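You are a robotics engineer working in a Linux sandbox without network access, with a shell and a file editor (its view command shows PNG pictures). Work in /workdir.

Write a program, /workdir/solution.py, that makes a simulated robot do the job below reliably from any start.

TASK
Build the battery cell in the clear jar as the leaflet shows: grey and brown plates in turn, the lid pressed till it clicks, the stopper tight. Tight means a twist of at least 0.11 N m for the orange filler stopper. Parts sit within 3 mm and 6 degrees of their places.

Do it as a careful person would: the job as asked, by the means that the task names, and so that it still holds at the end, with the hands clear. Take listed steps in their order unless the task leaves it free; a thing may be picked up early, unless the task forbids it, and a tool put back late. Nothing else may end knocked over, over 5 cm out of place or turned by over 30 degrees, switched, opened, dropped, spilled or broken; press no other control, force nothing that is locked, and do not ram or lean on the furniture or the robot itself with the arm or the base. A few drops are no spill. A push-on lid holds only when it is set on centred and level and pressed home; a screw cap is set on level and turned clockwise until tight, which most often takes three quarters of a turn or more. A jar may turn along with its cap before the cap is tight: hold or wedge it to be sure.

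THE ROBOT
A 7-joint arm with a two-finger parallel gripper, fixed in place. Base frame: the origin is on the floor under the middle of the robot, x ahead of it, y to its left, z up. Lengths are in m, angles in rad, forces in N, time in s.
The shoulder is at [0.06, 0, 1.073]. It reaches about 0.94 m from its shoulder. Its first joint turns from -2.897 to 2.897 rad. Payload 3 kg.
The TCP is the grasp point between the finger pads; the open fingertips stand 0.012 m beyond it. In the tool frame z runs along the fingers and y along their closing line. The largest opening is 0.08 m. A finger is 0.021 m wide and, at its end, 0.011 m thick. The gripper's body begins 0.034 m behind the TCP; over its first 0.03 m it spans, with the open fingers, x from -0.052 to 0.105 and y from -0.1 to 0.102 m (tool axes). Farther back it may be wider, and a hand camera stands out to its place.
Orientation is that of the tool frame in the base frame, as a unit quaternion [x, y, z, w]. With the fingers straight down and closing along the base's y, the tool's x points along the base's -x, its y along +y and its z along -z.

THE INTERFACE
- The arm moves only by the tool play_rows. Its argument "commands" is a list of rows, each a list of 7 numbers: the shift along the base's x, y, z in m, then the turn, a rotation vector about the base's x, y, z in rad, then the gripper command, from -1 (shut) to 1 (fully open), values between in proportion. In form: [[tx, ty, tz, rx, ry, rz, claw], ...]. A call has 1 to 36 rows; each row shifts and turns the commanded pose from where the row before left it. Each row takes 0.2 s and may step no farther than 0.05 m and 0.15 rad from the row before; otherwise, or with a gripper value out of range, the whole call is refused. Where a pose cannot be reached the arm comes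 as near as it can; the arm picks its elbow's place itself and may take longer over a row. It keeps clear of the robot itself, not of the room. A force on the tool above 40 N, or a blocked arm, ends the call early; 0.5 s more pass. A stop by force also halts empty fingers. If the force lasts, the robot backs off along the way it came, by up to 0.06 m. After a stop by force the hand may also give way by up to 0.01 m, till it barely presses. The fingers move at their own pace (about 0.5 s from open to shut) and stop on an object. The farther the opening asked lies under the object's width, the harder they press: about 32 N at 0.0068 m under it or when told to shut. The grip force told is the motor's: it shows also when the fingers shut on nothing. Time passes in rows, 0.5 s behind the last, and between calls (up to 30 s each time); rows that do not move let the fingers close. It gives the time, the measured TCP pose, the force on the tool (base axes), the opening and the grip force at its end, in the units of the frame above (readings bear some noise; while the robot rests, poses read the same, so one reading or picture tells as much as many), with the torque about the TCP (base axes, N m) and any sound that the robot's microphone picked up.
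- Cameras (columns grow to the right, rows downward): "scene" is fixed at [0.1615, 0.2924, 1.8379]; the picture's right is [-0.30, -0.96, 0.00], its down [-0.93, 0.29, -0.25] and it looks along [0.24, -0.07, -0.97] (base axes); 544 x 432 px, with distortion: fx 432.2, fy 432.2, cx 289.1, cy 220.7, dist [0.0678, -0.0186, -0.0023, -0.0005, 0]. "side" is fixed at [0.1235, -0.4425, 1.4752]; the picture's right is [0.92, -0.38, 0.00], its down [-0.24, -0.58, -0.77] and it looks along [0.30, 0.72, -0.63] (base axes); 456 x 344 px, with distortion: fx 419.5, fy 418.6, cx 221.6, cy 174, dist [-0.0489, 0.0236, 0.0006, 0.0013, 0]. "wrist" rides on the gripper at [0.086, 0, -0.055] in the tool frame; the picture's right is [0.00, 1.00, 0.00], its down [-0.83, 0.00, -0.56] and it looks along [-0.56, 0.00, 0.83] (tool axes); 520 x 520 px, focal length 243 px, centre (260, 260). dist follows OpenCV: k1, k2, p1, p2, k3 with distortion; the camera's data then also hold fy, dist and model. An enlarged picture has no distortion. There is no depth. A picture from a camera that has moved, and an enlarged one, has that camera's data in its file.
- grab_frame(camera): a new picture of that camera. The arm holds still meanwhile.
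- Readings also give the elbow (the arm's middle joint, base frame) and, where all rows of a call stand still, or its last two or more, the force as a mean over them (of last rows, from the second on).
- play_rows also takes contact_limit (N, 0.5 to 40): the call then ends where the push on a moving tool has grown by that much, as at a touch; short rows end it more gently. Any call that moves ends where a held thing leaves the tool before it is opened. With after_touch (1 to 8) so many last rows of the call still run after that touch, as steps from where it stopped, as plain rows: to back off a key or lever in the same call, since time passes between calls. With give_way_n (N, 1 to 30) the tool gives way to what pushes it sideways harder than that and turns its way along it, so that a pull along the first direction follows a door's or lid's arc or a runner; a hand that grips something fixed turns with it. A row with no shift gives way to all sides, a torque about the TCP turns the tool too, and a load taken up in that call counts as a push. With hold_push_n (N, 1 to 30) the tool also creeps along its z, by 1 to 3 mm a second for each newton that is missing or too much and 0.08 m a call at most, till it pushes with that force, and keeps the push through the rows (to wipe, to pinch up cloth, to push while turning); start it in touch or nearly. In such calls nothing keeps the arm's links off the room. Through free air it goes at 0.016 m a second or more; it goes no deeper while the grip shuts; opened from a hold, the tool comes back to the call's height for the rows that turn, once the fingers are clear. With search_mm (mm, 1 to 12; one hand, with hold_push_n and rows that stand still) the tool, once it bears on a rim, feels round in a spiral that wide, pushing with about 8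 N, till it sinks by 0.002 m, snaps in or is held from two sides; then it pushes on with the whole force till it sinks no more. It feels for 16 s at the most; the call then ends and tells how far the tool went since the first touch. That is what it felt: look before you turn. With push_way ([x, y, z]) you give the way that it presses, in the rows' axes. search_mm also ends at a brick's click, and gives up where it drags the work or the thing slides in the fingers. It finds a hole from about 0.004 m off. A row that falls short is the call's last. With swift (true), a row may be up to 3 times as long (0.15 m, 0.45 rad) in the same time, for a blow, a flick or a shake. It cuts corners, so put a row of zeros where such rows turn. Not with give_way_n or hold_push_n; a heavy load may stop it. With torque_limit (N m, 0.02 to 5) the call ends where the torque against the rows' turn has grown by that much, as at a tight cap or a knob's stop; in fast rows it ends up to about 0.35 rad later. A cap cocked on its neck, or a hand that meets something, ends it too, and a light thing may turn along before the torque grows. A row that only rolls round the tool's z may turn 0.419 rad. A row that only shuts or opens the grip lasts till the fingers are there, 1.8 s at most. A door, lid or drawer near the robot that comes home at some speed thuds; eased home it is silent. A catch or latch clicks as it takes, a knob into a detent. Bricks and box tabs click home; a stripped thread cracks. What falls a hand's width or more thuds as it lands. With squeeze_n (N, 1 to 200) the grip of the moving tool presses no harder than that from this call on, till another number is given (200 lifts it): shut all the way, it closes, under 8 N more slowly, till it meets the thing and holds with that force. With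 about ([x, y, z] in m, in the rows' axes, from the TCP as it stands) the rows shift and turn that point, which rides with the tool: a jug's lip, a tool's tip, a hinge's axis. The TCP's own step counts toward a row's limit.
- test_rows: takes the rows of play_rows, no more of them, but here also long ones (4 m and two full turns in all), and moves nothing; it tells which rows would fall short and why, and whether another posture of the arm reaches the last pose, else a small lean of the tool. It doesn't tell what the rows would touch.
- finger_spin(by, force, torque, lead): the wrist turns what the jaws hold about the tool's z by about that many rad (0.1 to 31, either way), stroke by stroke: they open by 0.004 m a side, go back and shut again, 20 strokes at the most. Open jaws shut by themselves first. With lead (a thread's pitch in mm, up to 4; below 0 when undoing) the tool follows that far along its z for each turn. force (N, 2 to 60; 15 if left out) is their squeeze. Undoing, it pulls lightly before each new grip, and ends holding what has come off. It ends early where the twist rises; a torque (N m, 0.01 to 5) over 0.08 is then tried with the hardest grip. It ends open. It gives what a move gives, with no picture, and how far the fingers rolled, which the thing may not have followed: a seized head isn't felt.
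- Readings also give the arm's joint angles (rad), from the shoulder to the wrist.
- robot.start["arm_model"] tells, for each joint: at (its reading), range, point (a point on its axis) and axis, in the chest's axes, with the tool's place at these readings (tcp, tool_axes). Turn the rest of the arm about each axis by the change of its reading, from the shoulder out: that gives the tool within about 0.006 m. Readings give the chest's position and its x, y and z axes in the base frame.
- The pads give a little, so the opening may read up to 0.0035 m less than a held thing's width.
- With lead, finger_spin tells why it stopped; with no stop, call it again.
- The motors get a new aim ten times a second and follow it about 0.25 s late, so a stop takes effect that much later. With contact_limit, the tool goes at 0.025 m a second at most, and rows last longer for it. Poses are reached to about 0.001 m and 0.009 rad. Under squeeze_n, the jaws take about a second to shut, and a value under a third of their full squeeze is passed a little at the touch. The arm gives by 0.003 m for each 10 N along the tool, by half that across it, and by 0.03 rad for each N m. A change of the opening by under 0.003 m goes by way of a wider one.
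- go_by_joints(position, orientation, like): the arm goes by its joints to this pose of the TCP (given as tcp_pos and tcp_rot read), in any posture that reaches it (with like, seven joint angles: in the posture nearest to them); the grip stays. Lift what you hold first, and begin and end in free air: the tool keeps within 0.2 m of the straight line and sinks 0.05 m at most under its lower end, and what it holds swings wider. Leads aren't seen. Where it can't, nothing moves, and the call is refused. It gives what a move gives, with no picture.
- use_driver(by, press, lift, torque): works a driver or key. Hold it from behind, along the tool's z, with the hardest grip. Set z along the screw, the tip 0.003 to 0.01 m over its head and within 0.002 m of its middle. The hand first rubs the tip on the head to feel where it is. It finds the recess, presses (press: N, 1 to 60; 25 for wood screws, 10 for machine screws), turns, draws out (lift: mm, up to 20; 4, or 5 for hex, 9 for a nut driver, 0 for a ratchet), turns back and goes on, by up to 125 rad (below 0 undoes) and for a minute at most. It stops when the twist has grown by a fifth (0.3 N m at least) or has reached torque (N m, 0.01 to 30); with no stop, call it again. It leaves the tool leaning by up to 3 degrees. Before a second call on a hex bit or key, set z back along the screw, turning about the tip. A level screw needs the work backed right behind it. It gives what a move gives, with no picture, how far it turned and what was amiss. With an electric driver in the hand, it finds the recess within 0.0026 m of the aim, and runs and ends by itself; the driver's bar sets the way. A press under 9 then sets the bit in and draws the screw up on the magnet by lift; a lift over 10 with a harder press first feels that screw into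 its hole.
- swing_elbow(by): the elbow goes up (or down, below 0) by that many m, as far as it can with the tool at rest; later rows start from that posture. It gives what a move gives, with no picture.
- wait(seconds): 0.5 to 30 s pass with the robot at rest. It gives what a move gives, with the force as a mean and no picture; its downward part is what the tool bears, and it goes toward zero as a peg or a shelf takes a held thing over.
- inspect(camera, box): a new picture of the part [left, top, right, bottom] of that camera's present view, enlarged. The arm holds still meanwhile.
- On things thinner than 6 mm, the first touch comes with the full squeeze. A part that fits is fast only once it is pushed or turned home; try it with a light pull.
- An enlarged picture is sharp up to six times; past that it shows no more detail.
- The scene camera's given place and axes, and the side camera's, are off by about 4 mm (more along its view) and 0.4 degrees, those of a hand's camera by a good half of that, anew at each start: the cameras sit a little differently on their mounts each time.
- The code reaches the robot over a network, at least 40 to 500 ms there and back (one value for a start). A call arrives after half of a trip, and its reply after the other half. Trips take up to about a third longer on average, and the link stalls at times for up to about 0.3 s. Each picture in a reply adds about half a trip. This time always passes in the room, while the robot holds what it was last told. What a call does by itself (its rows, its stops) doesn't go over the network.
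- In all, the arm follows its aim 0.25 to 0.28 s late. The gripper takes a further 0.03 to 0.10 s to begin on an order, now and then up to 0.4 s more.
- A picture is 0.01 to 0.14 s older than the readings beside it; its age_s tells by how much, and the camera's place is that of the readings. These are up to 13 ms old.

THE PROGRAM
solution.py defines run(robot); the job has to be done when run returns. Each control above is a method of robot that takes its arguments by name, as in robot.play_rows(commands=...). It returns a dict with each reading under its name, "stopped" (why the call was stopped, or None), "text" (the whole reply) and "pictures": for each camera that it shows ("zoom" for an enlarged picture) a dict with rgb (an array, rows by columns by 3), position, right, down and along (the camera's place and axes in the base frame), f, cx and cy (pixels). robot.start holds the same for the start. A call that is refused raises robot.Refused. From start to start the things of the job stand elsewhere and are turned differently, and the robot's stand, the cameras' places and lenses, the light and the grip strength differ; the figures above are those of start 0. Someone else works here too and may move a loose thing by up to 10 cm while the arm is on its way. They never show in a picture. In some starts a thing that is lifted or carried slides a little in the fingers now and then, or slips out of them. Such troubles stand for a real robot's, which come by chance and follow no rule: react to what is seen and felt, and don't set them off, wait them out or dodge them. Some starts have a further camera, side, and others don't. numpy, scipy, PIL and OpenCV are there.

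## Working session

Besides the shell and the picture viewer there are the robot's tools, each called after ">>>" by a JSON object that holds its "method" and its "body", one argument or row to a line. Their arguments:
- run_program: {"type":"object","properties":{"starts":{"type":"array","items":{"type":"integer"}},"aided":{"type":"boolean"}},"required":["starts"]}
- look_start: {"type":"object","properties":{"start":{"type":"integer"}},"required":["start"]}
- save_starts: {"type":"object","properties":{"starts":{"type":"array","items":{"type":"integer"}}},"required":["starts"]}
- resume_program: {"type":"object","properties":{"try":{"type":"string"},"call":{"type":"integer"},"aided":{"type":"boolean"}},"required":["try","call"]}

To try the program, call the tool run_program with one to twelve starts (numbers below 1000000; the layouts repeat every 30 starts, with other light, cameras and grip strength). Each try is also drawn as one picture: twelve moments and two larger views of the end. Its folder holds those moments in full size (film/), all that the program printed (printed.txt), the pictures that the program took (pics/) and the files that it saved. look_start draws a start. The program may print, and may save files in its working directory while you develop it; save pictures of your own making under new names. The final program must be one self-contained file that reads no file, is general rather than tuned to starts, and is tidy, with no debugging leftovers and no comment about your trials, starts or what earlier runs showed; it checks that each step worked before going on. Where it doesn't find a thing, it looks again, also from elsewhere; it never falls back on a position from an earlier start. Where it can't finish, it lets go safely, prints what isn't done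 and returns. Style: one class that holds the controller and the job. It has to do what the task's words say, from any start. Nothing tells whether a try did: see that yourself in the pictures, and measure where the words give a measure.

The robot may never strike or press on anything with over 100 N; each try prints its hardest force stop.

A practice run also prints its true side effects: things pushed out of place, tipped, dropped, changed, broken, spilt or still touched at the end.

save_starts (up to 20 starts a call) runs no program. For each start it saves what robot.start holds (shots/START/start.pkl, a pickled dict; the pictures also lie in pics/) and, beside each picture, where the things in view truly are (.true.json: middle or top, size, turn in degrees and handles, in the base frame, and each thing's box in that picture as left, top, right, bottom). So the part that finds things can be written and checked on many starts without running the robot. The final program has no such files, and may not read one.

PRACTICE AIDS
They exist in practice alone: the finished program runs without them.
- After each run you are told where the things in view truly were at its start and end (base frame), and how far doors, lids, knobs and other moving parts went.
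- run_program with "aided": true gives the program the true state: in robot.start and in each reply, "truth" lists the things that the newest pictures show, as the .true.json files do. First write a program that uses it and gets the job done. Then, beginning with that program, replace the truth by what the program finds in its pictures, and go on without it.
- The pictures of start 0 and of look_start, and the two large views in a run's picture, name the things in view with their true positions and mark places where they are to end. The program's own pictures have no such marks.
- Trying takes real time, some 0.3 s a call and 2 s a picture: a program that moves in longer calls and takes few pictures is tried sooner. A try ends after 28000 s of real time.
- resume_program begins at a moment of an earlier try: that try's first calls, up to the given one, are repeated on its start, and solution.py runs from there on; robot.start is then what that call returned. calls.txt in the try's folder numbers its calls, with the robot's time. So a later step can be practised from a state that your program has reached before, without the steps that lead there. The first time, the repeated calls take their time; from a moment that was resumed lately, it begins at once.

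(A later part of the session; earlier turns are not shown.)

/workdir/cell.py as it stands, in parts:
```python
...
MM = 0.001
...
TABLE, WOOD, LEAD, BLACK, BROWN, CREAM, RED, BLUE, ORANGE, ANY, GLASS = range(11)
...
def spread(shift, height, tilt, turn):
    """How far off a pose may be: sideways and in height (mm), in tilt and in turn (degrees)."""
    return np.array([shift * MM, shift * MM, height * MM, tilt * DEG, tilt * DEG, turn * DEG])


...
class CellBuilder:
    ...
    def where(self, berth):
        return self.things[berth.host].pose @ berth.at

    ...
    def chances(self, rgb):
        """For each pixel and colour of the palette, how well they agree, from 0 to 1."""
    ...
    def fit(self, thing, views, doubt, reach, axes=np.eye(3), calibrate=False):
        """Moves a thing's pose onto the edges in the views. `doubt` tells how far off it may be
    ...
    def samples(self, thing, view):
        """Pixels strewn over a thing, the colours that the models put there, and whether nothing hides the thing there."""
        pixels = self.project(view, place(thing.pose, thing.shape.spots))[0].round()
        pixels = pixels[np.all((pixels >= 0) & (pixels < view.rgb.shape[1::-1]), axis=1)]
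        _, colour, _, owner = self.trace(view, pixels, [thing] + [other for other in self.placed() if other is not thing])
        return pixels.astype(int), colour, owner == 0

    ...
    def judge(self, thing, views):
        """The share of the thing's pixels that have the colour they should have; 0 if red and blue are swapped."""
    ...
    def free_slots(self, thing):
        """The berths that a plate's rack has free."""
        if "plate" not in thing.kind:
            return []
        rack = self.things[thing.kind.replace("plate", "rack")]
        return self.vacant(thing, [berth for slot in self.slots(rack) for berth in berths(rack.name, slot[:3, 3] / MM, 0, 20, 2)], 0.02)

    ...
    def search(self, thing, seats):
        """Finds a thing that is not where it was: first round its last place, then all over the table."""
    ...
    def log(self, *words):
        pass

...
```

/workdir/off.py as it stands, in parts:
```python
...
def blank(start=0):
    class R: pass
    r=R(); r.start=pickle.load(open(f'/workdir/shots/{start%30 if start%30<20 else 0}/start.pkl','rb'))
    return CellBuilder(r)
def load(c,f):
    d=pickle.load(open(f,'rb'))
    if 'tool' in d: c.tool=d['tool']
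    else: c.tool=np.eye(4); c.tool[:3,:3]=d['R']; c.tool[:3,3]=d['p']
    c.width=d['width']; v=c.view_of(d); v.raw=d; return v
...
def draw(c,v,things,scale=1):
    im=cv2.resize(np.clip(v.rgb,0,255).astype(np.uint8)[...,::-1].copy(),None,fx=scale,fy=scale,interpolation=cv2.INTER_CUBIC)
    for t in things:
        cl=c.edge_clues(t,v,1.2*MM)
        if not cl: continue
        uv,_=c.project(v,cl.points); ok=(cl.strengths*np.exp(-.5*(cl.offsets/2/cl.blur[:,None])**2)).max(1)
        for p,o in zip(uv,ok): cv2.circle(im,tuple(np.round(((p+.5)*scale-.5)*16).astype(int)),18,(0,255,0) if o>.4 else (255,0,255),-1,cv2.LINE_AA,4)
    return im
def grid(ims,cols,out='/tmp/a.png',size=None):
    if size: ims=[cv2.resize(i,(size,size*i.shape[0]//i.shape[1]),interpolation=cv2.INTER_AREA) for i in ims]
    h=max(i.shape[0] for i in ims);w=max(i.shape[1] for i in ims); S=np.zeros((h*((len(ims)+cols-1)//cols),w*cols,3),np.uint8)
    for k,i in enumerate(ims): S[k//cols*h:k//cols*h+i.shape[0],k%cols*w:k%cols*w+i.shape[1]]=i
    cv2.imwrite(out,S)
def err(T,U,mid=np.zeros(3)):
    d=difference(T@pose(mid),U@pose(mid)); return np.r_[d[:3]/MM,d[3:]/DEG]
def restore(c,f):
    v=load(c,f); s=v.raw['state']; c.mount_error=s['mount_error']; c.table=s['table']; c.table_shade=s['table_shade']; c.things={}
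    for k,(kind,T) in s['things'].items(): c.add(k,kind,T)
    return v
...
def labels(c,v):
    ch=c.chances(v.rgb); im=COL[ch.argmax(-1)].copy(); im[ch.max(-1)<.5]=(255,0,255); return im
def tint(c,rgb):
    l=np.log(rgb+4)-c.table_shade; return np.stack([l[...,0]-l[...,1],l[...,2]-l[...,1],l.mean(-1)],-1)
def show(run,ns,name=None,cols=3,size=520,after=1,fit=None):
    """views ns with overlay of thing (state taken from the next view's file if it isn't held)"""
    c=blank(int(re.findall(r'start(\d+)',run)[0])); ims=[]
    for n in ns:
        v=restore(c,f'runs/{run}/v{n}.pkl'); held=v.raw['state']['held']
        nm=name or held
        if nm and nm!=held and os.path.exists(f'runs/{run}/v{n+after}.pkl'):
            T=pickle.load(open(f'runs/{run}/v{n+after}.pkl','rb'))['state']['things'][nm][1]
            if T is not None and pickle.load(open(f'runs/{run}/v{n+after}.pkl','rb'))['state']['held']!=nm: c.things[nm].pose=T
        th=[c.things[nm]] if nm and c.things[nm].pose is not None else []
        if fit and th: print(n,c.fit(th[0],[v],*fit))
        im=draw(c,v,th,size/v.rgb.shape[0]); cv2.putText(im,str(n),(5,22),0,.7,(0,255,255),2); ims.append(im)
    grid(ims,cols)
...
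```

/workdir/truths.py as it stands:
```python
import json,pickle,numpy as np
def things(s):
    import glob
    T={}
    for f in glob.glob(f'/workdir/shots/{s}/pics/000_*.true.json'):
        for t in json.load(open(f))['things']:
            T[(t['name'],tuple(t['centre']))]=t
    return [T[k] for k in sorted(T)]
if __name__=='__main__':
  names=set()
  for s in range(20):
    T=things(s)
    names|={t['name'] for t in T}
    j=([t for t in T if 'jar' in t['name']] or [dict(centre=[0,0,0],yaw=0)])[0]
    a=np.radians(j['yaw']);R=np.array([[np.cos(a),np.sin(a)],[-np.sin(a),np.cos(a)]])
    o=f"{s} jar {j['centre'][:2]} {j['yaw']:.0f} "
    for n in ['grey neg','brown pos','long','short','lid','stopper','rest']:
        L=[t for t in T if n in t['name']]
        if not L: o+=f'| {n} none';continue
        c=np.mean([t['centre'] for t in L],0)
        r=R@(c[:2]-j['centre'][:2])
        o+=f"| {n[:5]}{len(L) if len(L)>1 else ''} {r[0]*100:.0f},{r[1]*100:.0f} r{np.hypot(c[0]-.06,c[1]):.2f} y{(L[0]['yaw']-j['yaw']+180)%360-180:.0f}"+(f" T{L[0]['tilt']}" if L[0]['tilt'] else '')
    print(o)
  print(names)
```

View /workdir/runs/026_start61/film.png

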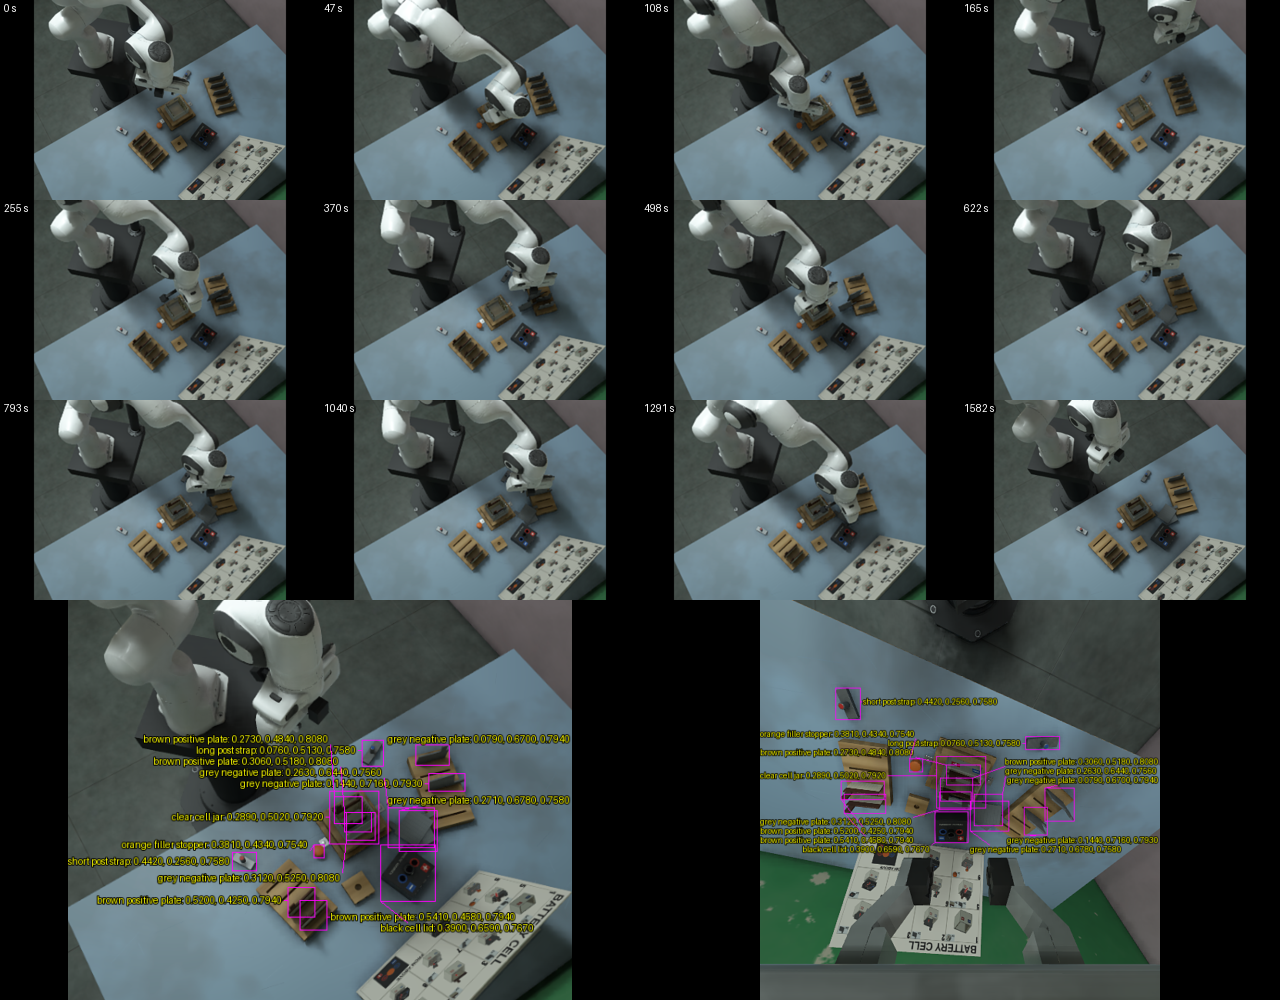

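```bash
cd /workdir; grep "^\[2[25]|" runs/026_start61/log.txt | grep -v cand | cut -c1-150;  grep "^\[25|" runs/026_start61/log.txt | grep cand | head -9; cat > /tmp/t.py <<'E'
from off import *
c=blank(61); ims=[]
T=pickle.load(open('runs/026_start61/v26.pkl','rb'))['state']['things']['grey plate 5'][1]
for n in (23,24,25):
    v=restore(c,f'runs/026_start61/v{n}.pkl'); t=c.things['grey plate 5']; t.pose=T
    ims.append(draw(c,v,[t],520/v.rgb.shape[0]))
grid(ims,3)
print(np.linalg.inv(c.things['grey rack'].pose)@T)
E
python3 - < /tmp/t.py
```

```text
[22|172] recognise grey plate 5 [27.9 20.2  7. ] [ 79.6 669.8 791.7]
[22|172] find grey plate 5 True [43.6 43.5] [ 79.1 670.2 764.4]
[22|172] find grey plate 5 False [] 0
[22|172] find grey plate 5 False [] 0
[25|205] recognise grey plate 5 [41.  27.3  0. ] [ 79.1 669.8 792.8]
[25|205] find grey plate 5 True [53.3] [ 77.9 669.1 765.8]
[25|205] find grey plate 5 False [] 0
[25|205] find grey plate 5 False [] 0
[25|205] plan grey plate 5 inf None
[25|205] plan grey plate 4 2.04 (0.014, array([ 0.,  0., -1.]), 'jar')
[25|205]   cand grey plate 5 [ 77.9 669.1 765.8] 0.43 0.59 0.67 True
[25|205]   cand grey plate 5 [  5.4 630.8 950.3] 0.63 0.0 0.42 False
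[25|205]   cand grey plate 5 [ 68.7 700.5 742.1] 0.24 0.1 0.62 True
[25|205]   cand grey plate 5 [ 60.  700.3 741.6] 0.16 0.06 0.62 True
[25|205]   cand grey plate 5 [ 74.7 711.  742.2] 0.18 0.1 0.62 True
[25|205]   cand grey plate 5 [ 54.5 725.5 740.5] 0.22 0.09 0.62 True
[25|205]   cand grey plate 5 [ 58.  707.9 741.8] 0.17 0.05 0.67 True
[25|205]   cand grey plate 5 [ 68.7 716.3 741.1] 0.14 0.09 0.62 True
[25|205]   cand grey plate 5 [ 78.  722.4 742.5] 0.26 0.08 0.72 True
[[ 1.   -0.   -0.   -0.  ]
 [-0.   -1.    0.05  0.08]
 [-0.   -0.05 -1.    0.07]
 [ 0.    0.    0.    1.  ]]
```

View /tmp/a.png

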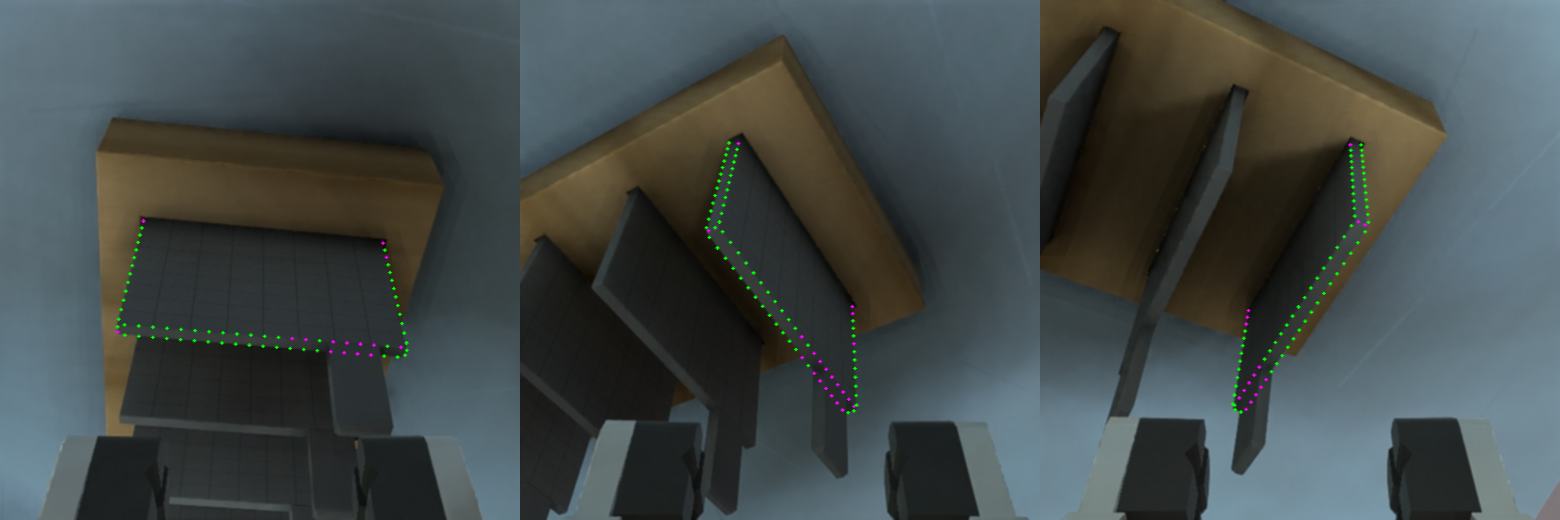

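```bash
cd /workdir; cat > /tmp/t.py <<'E'
from off import *
c=blank(61); ims=[]
V=[restore(c,f'runs/026_start61/v{n}.pkl') for n in (23,24,25)]
t=c.things['grey plate 5']; t.pose=None
for slot in c.free_slots(t):
  for sp,re_ in ((spread(0.8,0.5,1,0.8),2.5*MM),(spread(1,0.5,2.5,1),5*MM)):
    t.pose=c.where(slot); s=c.fit(t,V,sp,re_); print(s,c.judge(t,V),err(c.where(slot),t.pose))
t.pose=c.where(c.free_slots(t)[0])
for v in V:
    px,col,sh=c.samples(t,v); px=px[sh]; T=tint(c,v.rgb[px[:,1],px[:,0]]); print(np.quantile(T,[.1,.5,.9],axis=0).round(3).T.tolist())
grid([labels(c,v) for v in V],3,size=480)
E
python3 - < /tmp/t.py
```

```text
0.6144576424163432 0.6666554843939576 [ 0.14 -0.37  0.33 -1.17  2.45 -0.06]
0.6141254005314706 0.6667752487230822 [ 0.11 -0.4   0.33 -1.2   2.48 -0.05]
0.4302119952423911 0.6340292361479146 [ 0.06 -0.48  0.25 -1.24  2.56 -0.05]
0.4304979338197985 0.6334458150714427 [ 0.01 -0.55  0.25 -1.32  2.61 -0.06]
[[0.085, 0.119, 0.169], [-0.124, -0.083, -0.055], [-1.341, -0.964, -0.866]]
[[0.088, 0.117, 0.152], [-0.119, -0.085, -0.058], [-1.429, -1.034, -0.931]]
[[0.077, 0.13, 0.187], [-0.211, -0.142, -0.096], [-1.672, -1.209, -0.586]]
```

View /tmp/a.png

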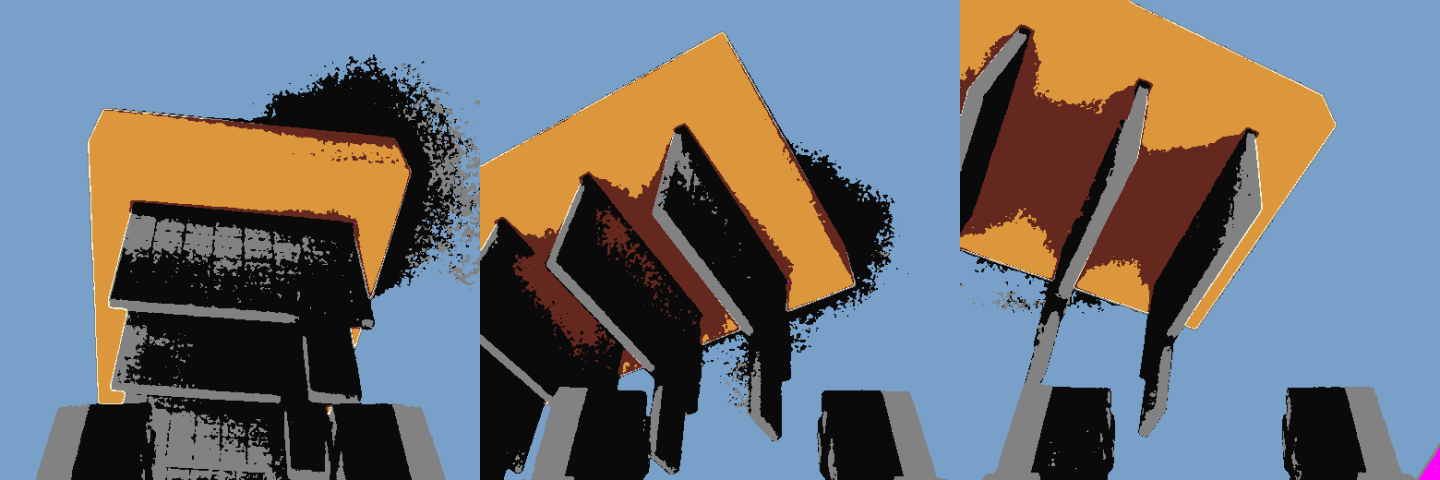

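```bash
cd /workdir; grep -v "  cand\| find \| confirm\| recognise" runs/026_start65/log.txt | cut -c1-130 | sed -n '/INJECT brown plate 1/,$p' | head -100
```

```text
[30|202] INJECT brown plate 1 8 13 [475.6  93.4 986.5]
Trying again, as the brown plate 1 slipped out of the fingers.
[36|252] plan brown plate 1 inf None
[36|252] plan brown plate 2 1.73 (0.014, array([ 0.,  0., -1.]), 'jar')
[38|278] grip brown plate 2 0.0134 [ 0.2  0.9  0.6 -0.2 -0.1  0.1]
[39|279] held brown plate 2 [0.95, 0.9] 0.99 [-0.2 -0.2 -0.3  0.1  0.   0. ]
[39|279] plan brown plate 2 1.64 (0.0134, array([ 0.,  0., -1.]), 'jar')
[39|284] INJECT brown plate 2 10 12 [485.3 176.1 982.6]
Trying again, as the brown plate 2 slipped out of the fingers.
[45|314] seated brown plate 2 [ 0.2  0.4 -0.8 -0.2  0.1  0.2]
[45|314] plan brown plate 1 inf None
[45|314] plan brown plate 3 1.74 (0.014, array([ 0.,  0., -1.]), 'jar')
[47|330] grip brown plate 3 0.0136 [ 0.9  0.3 -0.6 -0.  -0.   0.2]
[48|332] held brown plate 3 [0.94, 0.89] 1.0 [-0.2  0.5 -0.5 -0.4 -0.1  0. ]
[48|332] plan brown plate 3 2.08 (0.0136, array([ 0., -0., -1.]), 'jar')
[48|334] INJECT brown plate 3 2 10 [470.  -23.1 932.3]
Trying again, as the brown plate 3 slipped out of the fingers.
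[60|406] plan brown plate 1 inf None
[60|406] plan brown plate 3 2.21 (0.014, array([ 0.,  0., -1.]), 'jar')
[62|418] grip brown plate 3 0.0135 [-0.   0.5 -0.2  0.   0.3 -0.1]
[63|420] held brown plate 3 [0.93, 0.88] 1.0 [-0.6 -0.1  0.1  0.   0.   0. ]
[63|420] plan brown plate 3 1.79 (0.0135, array([-0., -0., -1.]), 'jar')
[64|424] held brown plate 3 [0.88, 0.84] 1.0 [-0.1 -0.   0.2 -0.   0.1 -0. ]
[64|433] lower brown plate 3 6 -0.3 [0.5 0.3 0.1] 
[65|435] seated brown plate 3 [-0.5  0.4  0.2  0.1  0.   0.1]
[65|435] plan grey plate 4 1.96 (0.014, array([ 0.,  0., -1.]), 'jar')
[67|447] grip grey plate 4 0.0134 [-0.8  0.5 -0.6 -0.1 -0.  -0.4]
[68|448] held grey plate 4 [0.82, 0.78] 0.95 [ 0.  -0.8 -0.1  0.2  0.4 -0.1]
[68|448] plan grey plate 4 1.97 (0.0134, array([ 0., -0., -1.]), 'jar')
[68|452] INJECT grey plate 4 7 11 [433.3 273.8 984. ]
Trying again, as the grey plate 4 slipped out of the fingers.
[74|500] plan grey plate 4 inf None
[74|500] plan grey plate 3 1.94 (0.014, array([ 0.,  0., -1.]), 'jar')
[76|526] grip grey plate 3 0.0132 [ 0.2 -0.2 -0.2 -0.1 -0.1  0.1]
[77|528] held grey plate 3 [0.85, 0.79] 0.97 [-0.2 -0.4 -0.2 -0.   0.2  0.1]
[77|528] plan grey plate 3 1.9 (0.0132, array([-0., -0., -1.]), 'jar')
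[77|531] INJECT grey plate 3 3 11 [454.3 420.1 981.5]
[77|533] HEARD thud
Trying again, as the grey plate 3 slipped out of the fingers.
[83|582] plan grey plate 3 inf None
[83|582] plan grey plate 4 inf None
[83|582] plan grey plate 2 5.6 (0.014, array([ 0. , -0.3, -1. ]), 'jar')
Trying again, as the grey plate 2 is not where it was.
[93|670] plan grey plate 2 3.48 (0.014, array([ 0.,  0., -1.]), 'jar')
[95|696] grip grey plate 2 0.0138 [ 0.   0.9  0.2 -0.1  0.   0.2]
[95|698] INJECT grey plate 2 7 9 [500.1 427.6 915.5]
Trying again, as the grey plate 2 slipped out of the fingers.
[101|749] plan grey plate 3 inf None
[101|749] plan grey plate 4 inf None
[101|749] plan grey plate 2 5.29 (0.014, array([ 0. ,  0.3, -1. ]), 'jar')
[103|780] grip grey plate 2 0.0138 [-0.1 -0.7  0.1  0.1 -0.1  0. ]
[104|783] held grey plate 2 [0.38, 0.3] 0.94 [ 1.8  0.3 -0.1 -0.4  1.8  0.3]
[105|783] held grey plate 2 [0.33, 0.27, 0.73, 0.73, 0.36, 0.73] 0.98 [ 41.4  -0.2 -15.4  -0.1  23.1   0.1]
[105|783] plan grey plate 2 3.12 (0.0138, array([-0. , -0.1, -1. ]), 'jar')
[106|790] held grey plate 2 [0.84, 0.79] 0.99 [-0.1  0.1 -0.1  0.  -0.2  0. ]
[106|795] lower grey plate 2 6 47.4 [-0.5 -1.  -0.7] thud
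[107|795] held grey plate 2 [0.79, 0.74] 0.99 [-1.2  0.1 -0.2  0.  -1.1  0.2]
[107|797] lower grey plate 2 12 47.3 [ 2.   1.4 -0.7] thud
[108|797] held grey plate 2 [0.77, 0.72] 0.99 [ 0.5  0.   0.1 -0.1  0.5 -0.3]
[108|799] lower grey plate 2 16 47.0 [ 1.1 -2.  -0.2] thud
[109|799] held grey plate 2 [0.78, 0.73] 0.99 [ 0.1 -0.   0.1 -0.   0.  -0. ]
[110|801] held grey plate 2 [0.82, 0.76] 0.99 [ 0.1 -0.  -0.   0.1  0.1  0.1]
[110|806] lower grey plate 2 6 47.5 [ 0.4  0.6 -1.8] thud
[111|806] held grey plate 2 [0.79, 0.74] 0.99 [-0.1 -0.1  0.  -0.  -0.1 -0.1]
[111|808] lower grey plate 2 12 47.1 [ 0.1  0.2 -1.2] thud
[112|808] held grey plate 2 [0.77, 0.72] 0.99 [-0.7 -0.  -0.2  0.1 -0.7  0.2]
[112|810] lower grey plate 2 16 47.0 [ 2.   0.9 -0.8] thud
[113|810] held grey plate 2 [0.77, 0.72] 0.99 [-0.1 -0.  -0.   0.1 -0.1 -0.1]
[114|812] held grey plate 2 [0.81, 0.76] 0.98 [ 0.5  0.1  0.2 -0.2  0.6 -0.4]
[114|818] lower grey plate 2 6 47.7 [ 0.6  0.6 -1.3] thud
[115|818] held grey plate 2 [0.77, 0.72] 0.99 [-1.2 -0.  -0.1  0.1 -1.   0.1]
[115|819] lower grey plate 2 12 47.3 [-0.2  0.1 -1.3] thud
[116|819] held grey plate 2 [0.76, 0.71] 0.99 [-0.7 -0.1 -0.   0.1 -0.5 -0.1]
[116|821] lower grey plate 2 16 47.1 [ 0.8  1.  -0.3] thud
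[117|821] held grey plate 2 [0.77, 0.72] 0.99 [-1.5 -0.  -0.1  0.  -1.2  0.2]
[118|824] held grey plate 2 [0.84, 0.79] 0.99 [ 0.2  0.1  0.3 -0.1  0.4 -0.2]
[118|829] lower grey plate 2 6 47.3 [ 0.5  1.  -2.2] thud
[119|829] held grey plate 2 [0.78, 0.73] 0.99 [ 0.4  0.1  0.2 -0.2  0.5 -0. ]
[119|831] lower grey plate 2 12 47.2 [-0.6 -0.8 -1. ] thud
[120|831] held grey plate 2 [0.77, 0.73] 0.98 [-0.2 -0.1 -0.   0.  -0.2 -0. ]
[120|833] lower grey plate 2 16 46.6 [ 0.3  2.8 -1.5] thud
[121|833] held grey plate 2 [0.79, 0.74] 0.99 [ 0.  -0.  -0.   0.   0.   0.1]
[122|835] held grey plate 2 [0.8, 0.75] 0.99 [-0.2 -0.  -0.   0.1 -0.2  0.2]
[122|840] lower grey plate 2 6 47.0 [ 0.1 -1.2  0.8] thud
[123|840] held grey plate 2 [0.76, 0.71] 0.99 [ 0.1 -0.1  0.   0.   0.1 -0. ]
[123|842] lower grey plate 2 12 47.0 [ 0.4 -0.1 -0.7] thud
[124|842] held grey plate 2 [0.76, 0.71] 0.99 [-0.5 -0.  -0.1  0.1 -0.5  0.1]
[124|844] lower grey plate 2 16 46.5 [0.7 0.7 1.9] thud
[125|844] held grey plate 2 [0.77, 0.72] 0.99 [-0.  -0.  -0.1  0.1 -0.1 -0. ]
[126|846] held grey plate 2 [0.83, 0.78] 0.99 [ 0.3  0.1  0.1 -0.1  0.4 -0. ]
[126|851] lower grey plate 2 6 47.0 [-0.5 -0.2 -2.1] thud
[127|851] held grey plate 2 [0.77, 0.72] 0.99 [ 0.4  0.2  0.1 -0.2  0.4 -0.1]
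[127|853] lower grey plate 2 12 46.4 [ 0.  -0.2  0.2] thud
[128|853] held grey plate 2 [0.77, 0.73] 0.99 [-1.  -0.2 -0.2  0.2 -1.   0.3]
[128|855] lower grey plate 2 16 46.8 [ 0.1  2.2 -1.1] thud
[129|855] held grey plate 2 [0.79, 0.73] 0.99 [ 0.2  0.   0.1  0.   0.2 -0. ]
Trying again, as the grey plate 2 does not go into its place.
[130|857] held grey plate 2 [0.8, 0.77] 0.99 [ 0.2  0.6  0.3 -0.4  0.2 -0.1]
[130|857] plan grey plate 2 3.04 (0.0138, array([-0. , -0.1, -1. ]), 'jar')
[131|860] held grey plate 2 [0.81, 0.76] 0.99 [-0.  -0.1  0.1  0.   0.1  0. ]
```

```bash
cd /workdir; cat > /tmp/t.py <<'E'
from off import *
def after(run,n,name):
    return pickle.load(open(f'runs/{run}/v{n+1}.pkl','rb'))['state']['things'][name][1]
ims=[]
run='026_start65'; c=blank(65)
for n,name in ((36,'brown plate 1'),(74,'grey plate 4'),(83,'grey plate 3'),(104,None),(107,None),(113,None)):
    v=restore(c,f'runs/{run}/v{n}.pkl'); t=c.things[name or v.raw['state']['held']]
    if name: t.pose=after(run,n,name)
    im=draw(c,v,[t],480/v.rgb.shape[0]); cv2.putText(im,str(n),(5,22),0,.7,(0,255,255),2); ims.append(im)
grid(ims,3)
E
python3 - < /tmp/t.py
```

```text
(no output)
```

View /tmp/a.png

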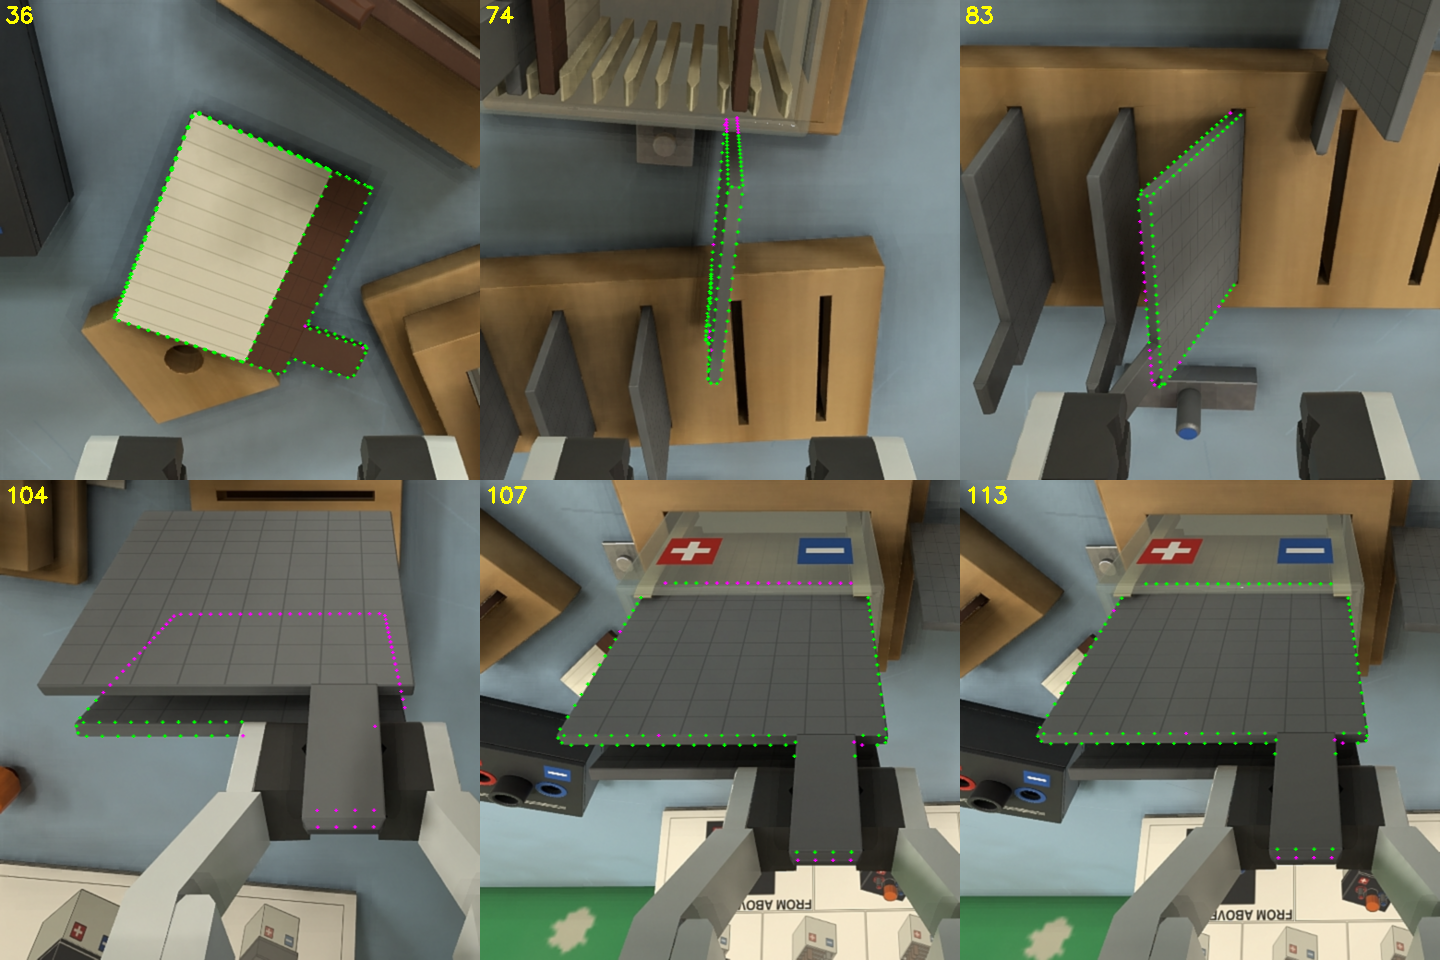

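```bash
cd /workdir; grep -v "  cand\| find \| confirm\| recognise\|hemmed" runs/026_start66/log.txt | cut -c1-120 | grep -v "held.* \[0.[789]" | sed -n '/INJECT brown plate 1/,$p' | uniq | head -120
```

```text
[30|215] INJECT brown plate 1 8 11 [294.  503.  986.6]
Trying again, as the brown plate 1 slipped out of the fingers.
Trying again, as it found no way there; nothing moved.
[85|785] plan brown plate 1 inf None
[85|785] plan brown plate 2 1.92 (0.014, array([ 0.,  0., -1.]), 'jar')
[87|810] grip brown plate 2 0.0135 [ 0.1 -0.2 -0.2 -0.1 -0.1  0.2]
[87|811] INJECT brown plate 2 2 4 [306.1 333.2 853.7]
Trying again, as the brown plate 2 slipped out of the fingers.
[93|841] plan brown plate 1 inf None
[93|841] plan brown plate 2 3.22 (0.014, array([ 0.,  0., -1.]), 'jar')
[95|854] grip brown plate 2 0.0136 [-0.7  0.  -0.6  0.3  0.1  0. ]
[96|856] plan brown plate 2 1.96 (0.0136, array([-0., -0., -1.]), 'jar')
[97|868] lower brown plate 2 6 -0.5 [ 0.4 -0.9  1.5] 
[98|871] seated brown plate 2 [-0.4  0.6 -0.4 -0.3  0.4  0.2]
[98|871] plan brown plate 1 inf None
[98|871] plan brown plate 3 inf None
[98|871] plan brown plate 4 1.89 (0.014, array([ 0.,  0., -1.]), 'jar')
Trying again, as the brown plate 4 is not where it was.
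[108|936] plan brown plate 1 inf None
[108|936] plan brown plate 4 2.88 (0.014, array([ 0.,  0., -1.]), 'jar')
Trying again, as the brown plate 4 is not where it was.
[115|988] plan brown plate 1 inf None
[115|988] plan brown plate 4 3.67 (0.014, array([ 0.,  0., -1.]), 'jar')
Trying again, as the brown plate 4 is not where it was.
[122|1039] plan brown plate 1 inf None
[122|1039] plan brown plate 4 2.16 (0.014, array([ 0.,  0., -1.]), 'jar')
Trying again, as the brown plate 4 is not where it was.
[129|1093] plan brown plate 1 inf None
[129|1093] plan brown plate 3 inf None
[129|1093] plan brown plate 4 3.54 (0.014, array([ 0.,  0., -1.]), 'jar')
Trying again, as the brown plate 4 is not where it was.
[136|1150] plan brown plate 1 inf None
[136|1150] plan brown plate 3 inf None
[136|1150] plan brown plate 4 3.89 (0.014, array([ 0. , -0.3, -1. ]), 'jar')
Trying again, as the brown plate 4 is not where it was.
[143|1202] plan brown plate 1 inf None
[143|1202] plan brown plate 3 inf None
[143|1202] plan brown plate 4 4.39 (0.014, array([ 0. ,  0.3, -1. ]), 'jar')
Trying again, as the brown plate 4 is not where it was.
[150|1260] plan brown plate 1 inf None
[150|1260] plan brown plate 3 inf None
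[150|1260] plan brown plate 4 4.25 (0.014, array([ 0.,  0., -1.]), 'jar')
[152|1286] grip brown plate 4 0.0134 [ 0.7  0.  -0.2 -0.4  0.1  0. ]
[153|1287] plan brown plate 4 2.51 (0.0134, array([ 0., -0., -1.]), 'jar')
[153|1291] INJECT brown plate 4 9 10 [256.8 503.8 959.5]
Trying again, as the brown plate 4 slipped out of the fingers.
[159|1326] seated brown plate 4 [ 0.1 -0.1 -0.5 -0.2 -0.1 -0.5]
[159|1326] plan grey plate 4 2.1 (0.014, array([ 0.,  0., -1.]), 'jar')
[161|1341] grip grey plate 4 0.0134 [ 0.5 -0.1 -0.7  0.   0.2  0.3]
[162|1343] plan grey plate 4 2.06 (0.0134, array([-0.,  0., -1.]), 'jar')
[162|1347] INJECT grey plate 4 12 13 [212.6 531.6 961.4]
Trying again, as the grey plate 4 slipped out of the fingers.
[168|1375] seated grey plate 4 [ 0.1  0.2 -0.9 -0.   0.2 -0. ]
[168|1375] plan long strap 1.12 (0.0126, array([-0.2,  0.1, -1. ]), 'jar')
[170|1390] grip long strap 0.0121 [-0.   0.7 -0.5 -0.2 -0.3  0.2]
[170|1391] INJECT long strap 3 3 [132.3 613.1 803. ]
Trying again, as the long strap slipped out of the fingers.
[176|1439] plan long strap 1.6 (0.0126, array([ 0.,  0., -1.]), 'jar')
[178|1465] grip long strap 0.0123 [ 0.1 -0.   0.4  0.4 -0.1 -0. ]
[179|1466] plan long strap 0.44 (0.0123, array([ 0., -0., -1.]), 'jar')
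[180|1474] lower long strap 6 1.8 [-0.7 -0.3 -0.4] 
[181|1476] lower long strap 12 1.4 [-2.6 -1.7  8.7] 
[182|1480] seated long strap [-1.5 -1.1  1.2  1.7 -2.6 -0.2]
[182|1480] plan short strap 0.55 (0.0126, array([ 0.,  0., -1.]), 'jar')
[184|1495] grip short strap 0.0122 [ 0.4 -0.1 -0.  -0.2  0.1  0.1]
[184|1496] INJECT short strap 3 3 [561.6 451.1 800.5]
Trying again, as the short strap slipped out of the fingers.
[190|1545] plan short strap 0.72 (0.0126, array([ 0.,  0., -1.]), 'jar')
[192|1575] grip short strap 0.0125 [-0.2 -0.7  0.1  0.4  0.1  0. ]
[193|1576] held short strap [0.55, 0.41] 0.41 [ 0.2 -0.3 -0.1  0.1  0.1 -0.1]
[194|1576] held short strap [0.57, 0.46, 0.47, 0.39, 0.46, 0.46] 0.44 [ 0.3 -0.4 -0.   0.1 -0.1 -0.2]
[194|1576] plan short strap 0.49 (0.0125, array([-0.,  0., -1.]), 'jar')
[195|1588] lower short strap 6 -0.1 [ 0.1  0.2 -0.4] 
[196|1591] seated short strap [ 0.   1.  -0.  -0.8  0.1 -0.2]
[196|1591] plan lid 1.61 (0.0236, array([ 0.,  0., -1.]), 'jar')
[198|1603] grip lid 0.0228 [ 0.8 -0.4 -0.2  0.   0.4 -0.1]
[199|1605] plan lid 1.4 (0.0228, array([-0., -0., -1.]), 'jar')
[199|1609] INJECT lid 13 21 [275.7 634.7 977.1]
Trying again, as the lid slipped out of the fingers.
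[205|1651] plan lid inf None
Trying again, as the lid can't be taken as it lies.
[211|1702] plan lid inf None
Trying again, as the lid can't be taken as it lies.
[217|1751] plan lid inf None
Trying again, as the lid can't be taken as it lies.
[223|1805] plan lid inf None
Trying again, as the lid can't be taken as it lies.
[229|1860] plan lid inf None
Trying again, as the lid can't be taken as it lies.
[235|1912] plan lid inf None
Trying again, as the lid can't be taken as it lies.
[241|1967] plan lid inf None
Trying again, as the lid can't be taken as it lies.
[247|2022] plan lid inf None
Trying again, as the lid can't be taken as it lies.
[253|2075] plan lid inf None
Trying again, as the lid can't be taken as it lies.
[259|2129] plan lid inf None
Trying again, as the lid can't be taken as it lies.
[265|2184] plan lid inf None
Trying again, as the lid can't be taken as it lies.
[271|2239] plan lid inf None
Trying again, as the lid can't be taken as it lies.
[277|2291] plan lid inf None
Trying again, as the lid can't be taken as it lies.
[283|2344] plan lid inf None
Trying again, as the lid can't be taken as it lies.
[289|2398] plan lid inf None
Trying again, as the lid can't be taken as it lies.
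Giving up, as the lid can't be taken as it lies. Not done: the lid, the stopper, tightening the stopper.
real 3024 cpu 1237
```

```bash
cd /workdir; for d in runs/0{18,19,20,24,25,26}_start*; do [ -f $d/log.txt ] && grep -B3 "left the tool" $d/log.txt | cut -c1-100 | sed "s|^|${d#runs/} |" | grep -v " plan \| confirm " ; done | head -70
```

```text
018_start30 [31|213] grip brown plate 2 0.0137 [ 0.3 -0.3  1.  -0.1 -0.1 -0.5]
018_start30 [32|215] held brown plate 2 [0.97, 0.92] 0.99 [-0.5  0.  -0.4 -0.1 -0.   0.2]
018_start30 [32|220] STOPPED stopped in row 14: the held thing left the tool; the commanded pose is now the meas
018_start30 --
018_start30 [57|429] held brown plate 2 [0.95, 0.91] 0.99 [-1.6 -0.2 -0.1  0.  -0.3  0.1]
018_start30 [58|437] held brown plate 2 [0.11, 0.07, 0.9, 0.9, 0.9, 0.9] 0.97 [-82.9   0.1 -76.9  -1.2 -89.2   1
018_start30 [59|437] held brown plate 2 [0.96, 0.91] 0.99 [-0.2 -0.  -0.1 -0.  -0.1  0.1]
018_start30 [59|443] STOPPED stopped in row 4: the held thing left the tool; the commanded pose is now the measu
018_start42 [84|546] grip short strap 0.023 [-0.5  0.2 -0.1 -0.2  0.4  0.1]
018_start42 Trying again, as the short strap slipped out of the fingers.
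018_start42 [84|549] STOPPED stopped in row 1: the held thing left the tool; the commanded pose is now the measu
018_start42 Trying again, as the hand met something (stopped in row 1: the held thing left the tool; the command
018_start42 --
018_start42 [92|620] grip short strap 0.023 [-0.8 -0.2  0.4 -0.1  0.2  0.2]
018_start42 Trying again, as the short strap slipped out of the fingers.
018_start42 [92|623] STOPPED stopped in row 1: the held thing left the tool; the commanded pose is now the measu
018_start42 Trying again, as the hand met something (stopped in row 1: the held thing left the tool; the command
018_start42 --
018_start42 [110|763] grip short strap 0.0227 [-0.   0.4  0.1  0.2 -0.1  0. ]
018_start42 [111|764] held short strap [0.51, 0.46] 0.71 [-0.3  0.   0.1  0.1 -0.1  0.1]
018_start42 [111|781] STOPPED stopped in row 12: the held thing left the tool; the commanded pose is now the mea
024_start40 [34|249] grip brown plate 2 0.0136 [-0.1 -0.3 -0.4 -0.   0.2 -0.1]
024_start40 [34|251] STOPPED stopped in row 5: the held thing left the tool; the commanded pose is now the measu
025_start47 [62|485] grip grey plate 4 0.0137 [ 0.2 -0.1  0.4  0.1 -0.1 -0.1]
025_start47 [62|487] STOPPED stopped in row 5: the held thing left the tool; the commanded pose is now the measu
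026_start66 [16|119] grip grey plate 5 0.0133 [-0.2 -0.9 -0.   0.1  0.  -0.3]
026_start66 [16|121] STOPPED stopped in row 5: the held thing left the tool; the commanded pose is now the measu
```

```bash
cd /workdir; cat > /tmp/t.py <<'E'
from off import *
def after(run,n,name):
    return pickle.load(open(f'runs/{run}/v{n+1}.pkl','rb'))['state']['things'][name][1]
ims=[]
run='026_start66'; c=blank(66)
for n,name in ((32,None),(84,'brown plate 1'),(85,'brown plate 1'),(99,'brown plate 4'),(109,'brown plate 4'),(202,None),(204,'lid'),(205,'lid')):
    v=restore(c,f'runs/{run}/v{n}.pkl'); th=[]
    if name:
        t=c.things[name]; th=[t]
        if n not in (99,109): t.pose=after(run,85 if n<90 else 205,name)
        if t.pose is None: th=[]
    im=draw(c,v,th,400/v.rgb.shape[0]); cv2.putText(im,str(n),(5,22),0,.7,(0,255,255),2); ims.append(im)
grid(ims,4)
E
python3 - < /tmp/t.py; grep -A8 "INJECT brown plate 1" runs/026_start66/log.txt | grep -v cand | cut -c1-120; sed -n '/INJECT brown plate 1/,/plan brown plate 1/p' runs/026_start66/log.txt | grep "True \[[0-9]\|False \[[0-9]\|Trying" | head -20; grep "^\[\(99\|100\|109\|110\)|" runs/026_start66/log.txt | head; grep "^\[205|" runs/026_start66/log.txt | grep find
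```

```text
[30|215] INJECT brown plate 1 8 11 [294.  503.  986.6]
Trying again, as the brown plate 1 slipped out of the fingers.
[33|228] recognise brown plate 1 [16.8 11.5  7.4] [272.1 556.3 806.8]
Trying again, as the brown plate 1 slipped out of the fingers.
Trying again, as it found no way there; nothing moved.
Trying again, as it found no way there; nothing moved.
[59|506] find brown plate 1 True [53.6] [385.  342.2 927.7]
Trying again, as it found no way there; nothing moved.
Trying again, as it found no way there; nothing moved.
[82|755] find brown plate 1 True [64.6 40.4] [360.7 335.2 822.4]
[85|785] find brown plate 1 True [51.7] [340.2 366.6 791.9]
[99|876] confirm brown plate 4 0.76 0.43 [-0.4  0.5 -0.   0.1  0.3 -0. ]
[109|950] confirm brown plate 4 0.76 0.42 [-0.2  0.2 -0.1  0.1  0.2  0. ]
[205|1651] find lid True [77.  76.9 76.7 51.3] [312.7 814.2 766.2]
[205|1651] find lid False [] 0
```

View /tmp/a.png

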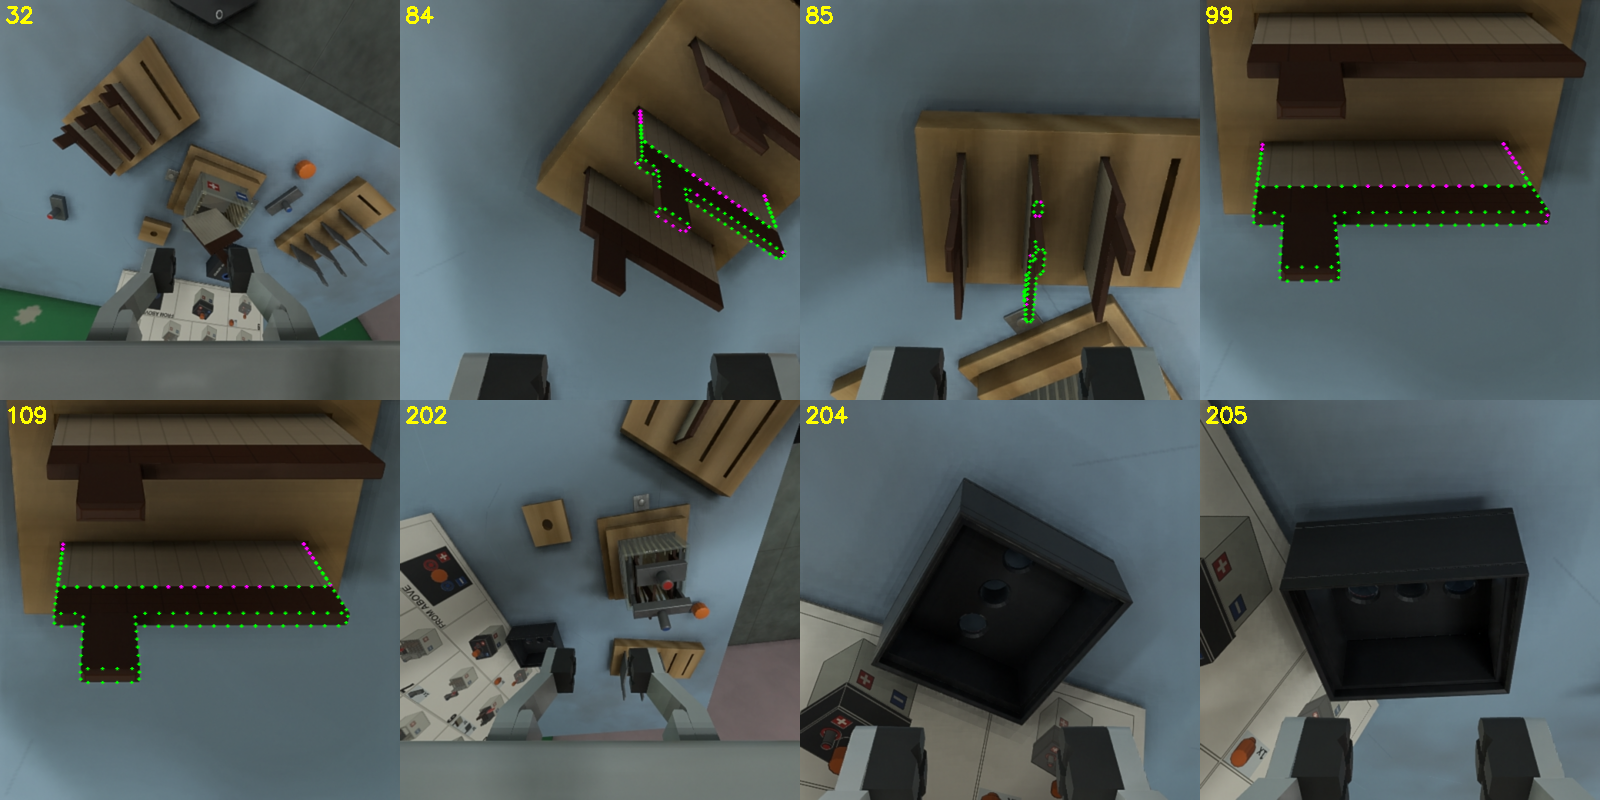

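```bash
cd /workdir; cp -r src /tmp/src_ctx6; cat runs/026_start65/printed.txt | head -5; cat > /tmp/t.py <<'E'
from off import *
c=blank(66)
v=restore(c,'runs/026_start66/v99.pkl'); t=c.things['brown plate 4']
px,col,sh=c.samples(t,v)
for k in (CREAM,BROWN):
    p=px[sh&(col==k)]; rgb=v.rgb[p[:,1],p[:,0]]; print(len(p),np.quantile(tint(c,rgb),[.1,.5,.9],axis=0).round(3).T.tolist(),c.chances(rgb).mean(0))
# distribution of confirm/held results
import collections
R=collections.defaultdict(list)
for f in glob.glob('runs/02[04-6]_start*/log.txt'):
    for l in open(f):
        m=re.search(r'confirm (\w+ ?[a-z]*).*? (\d\.\d+) (\d\.\d+) \[',l)
        if m: R[m[1].strip()].append((float(m[2]),float(m[3])))
for k,a in R.items():
    a=np.array(a); g=a[a[:,0]>.35]; print(k,len(a),np.quantile(a[:,0],[0,.02,.1,.5]),np.quantile(g[:,1],[0,.02,.1,.5]), 'rejected',sorted(map(tuple,a[(a[:,0]<.35)|(a[:,1]<.5)].round(2).tolist()))[-12:])
E
python3 - < /tmp/t.py; cat sv.py
```

```text
182 [[0.276, 0.311, 0.337], [-0.39, -0.335, -0.288], [-1.353, -0.909, -0.761]] [0.   0.73 0.   0.   0.87 0.17 0.31 0.01 0.01]
87 [[0.492, 0.61, 0.669], [-0.467, -0.385, -0.304], [-1.986, -1.842, -1.316]] [0.02 0.02 0.04 0.03 0.95 0.   0.02 0.01 0.01]
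grey plate 296 [0.27 0.59 0.68 0.82] [0.52 0.85 0.94 0.97] rejected [(0.27, 0.82)]
brown plate 236 [0.29 0.66 0.84 0.9 ] [0.37 0.43 0.9  0.98] rejected [(0.29, 0.58), (0.29, 0.58), (0.29, 0.58), (0.69, 0.37), (0.76, 0.42), (0.76, 0.43), (0.77, 0.43), (0.78, 0.43), (0.78, 0.43)]
long strap 49 [0.01 0.5  0.59 0.7 ] [0.53 0.54 0.73 0.88] rejected [(0.01, 0.06)]
short strap 46 [0.   0.52 0.59 0.71] [0.61 0.64 0.68 0.83] rejected [(0.0, 0.0)]
lid 43 [0.71 0.72 0.73 0.82] [0.78 0.78 0.79 0.88] rejected []
stopper 158 [0.   0.47 0.62 0.8 ] [0.75 0.84 0.88 0.96] rejected [(0.0, 0.0), (0.28, 0.8)]
from off import *
import truths,time,sys
def resurvey(run,verbose=False,seed=0):
    s=int(re.findall(r'start(\d+)',run)[0]); c=blank(s); c.random=np.random.default_rng(seed)
    if verbose: c.log=lambda *w: print(*w)
    S=dict(states(run)); n=next(n for n,st in S.items() if 'long strap' in st['things'])
    first=[restore(c,f'runs/{run}/v{k}.pkl') for k in (3,4,5)]; c.things={}; c.learn_table_shade(first[1])
    c.find(c.add('leaflet','leaflet'),first,RESTS['leaflet']); out=[]
    ref=S[n]['things']
    def rep(k,m):
        t=c.things[k]; tr=[u for u in truths.things(s%30) if KIND[u['name']]==k]
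        want=np.array(tr[0]['centre']) if tr else None if ref[k][1] is None else place(ref[k][1],t.shape.middle[None])[0]
        out.append(f"{k[:7]} {m:.2f} "+('none' if t.pose is None else '?' if want is None else '%.0f'%(np.linalg.norm((c.middle(t)-want)[:2])*1e3)))
    for k in ('brown rack','grey rack'):
        r=c.add(k,k); r.shape=c.loaded_shape(r,c.slots(r)); rep(k,c.find(r,first,RESTS[k]))
    rep('base',c.find(c.add('base','base'),first,RESTS['base']))
    views=first+[load(c,f'runs/{run}/v{k}.pkl') for k in (n-3,n-2,n-1)]
    restore(c,f'runs/{run}/v{n-1}.pkl')
    for v in views: v.chance=None
    for k in ("lid", "stopper", "rest", "short strap", "long strap"): rep(k,c.find(c.add(k,k),views,RESTS[k]))
    print(run,' | '.join(out),flush=True); return c
```

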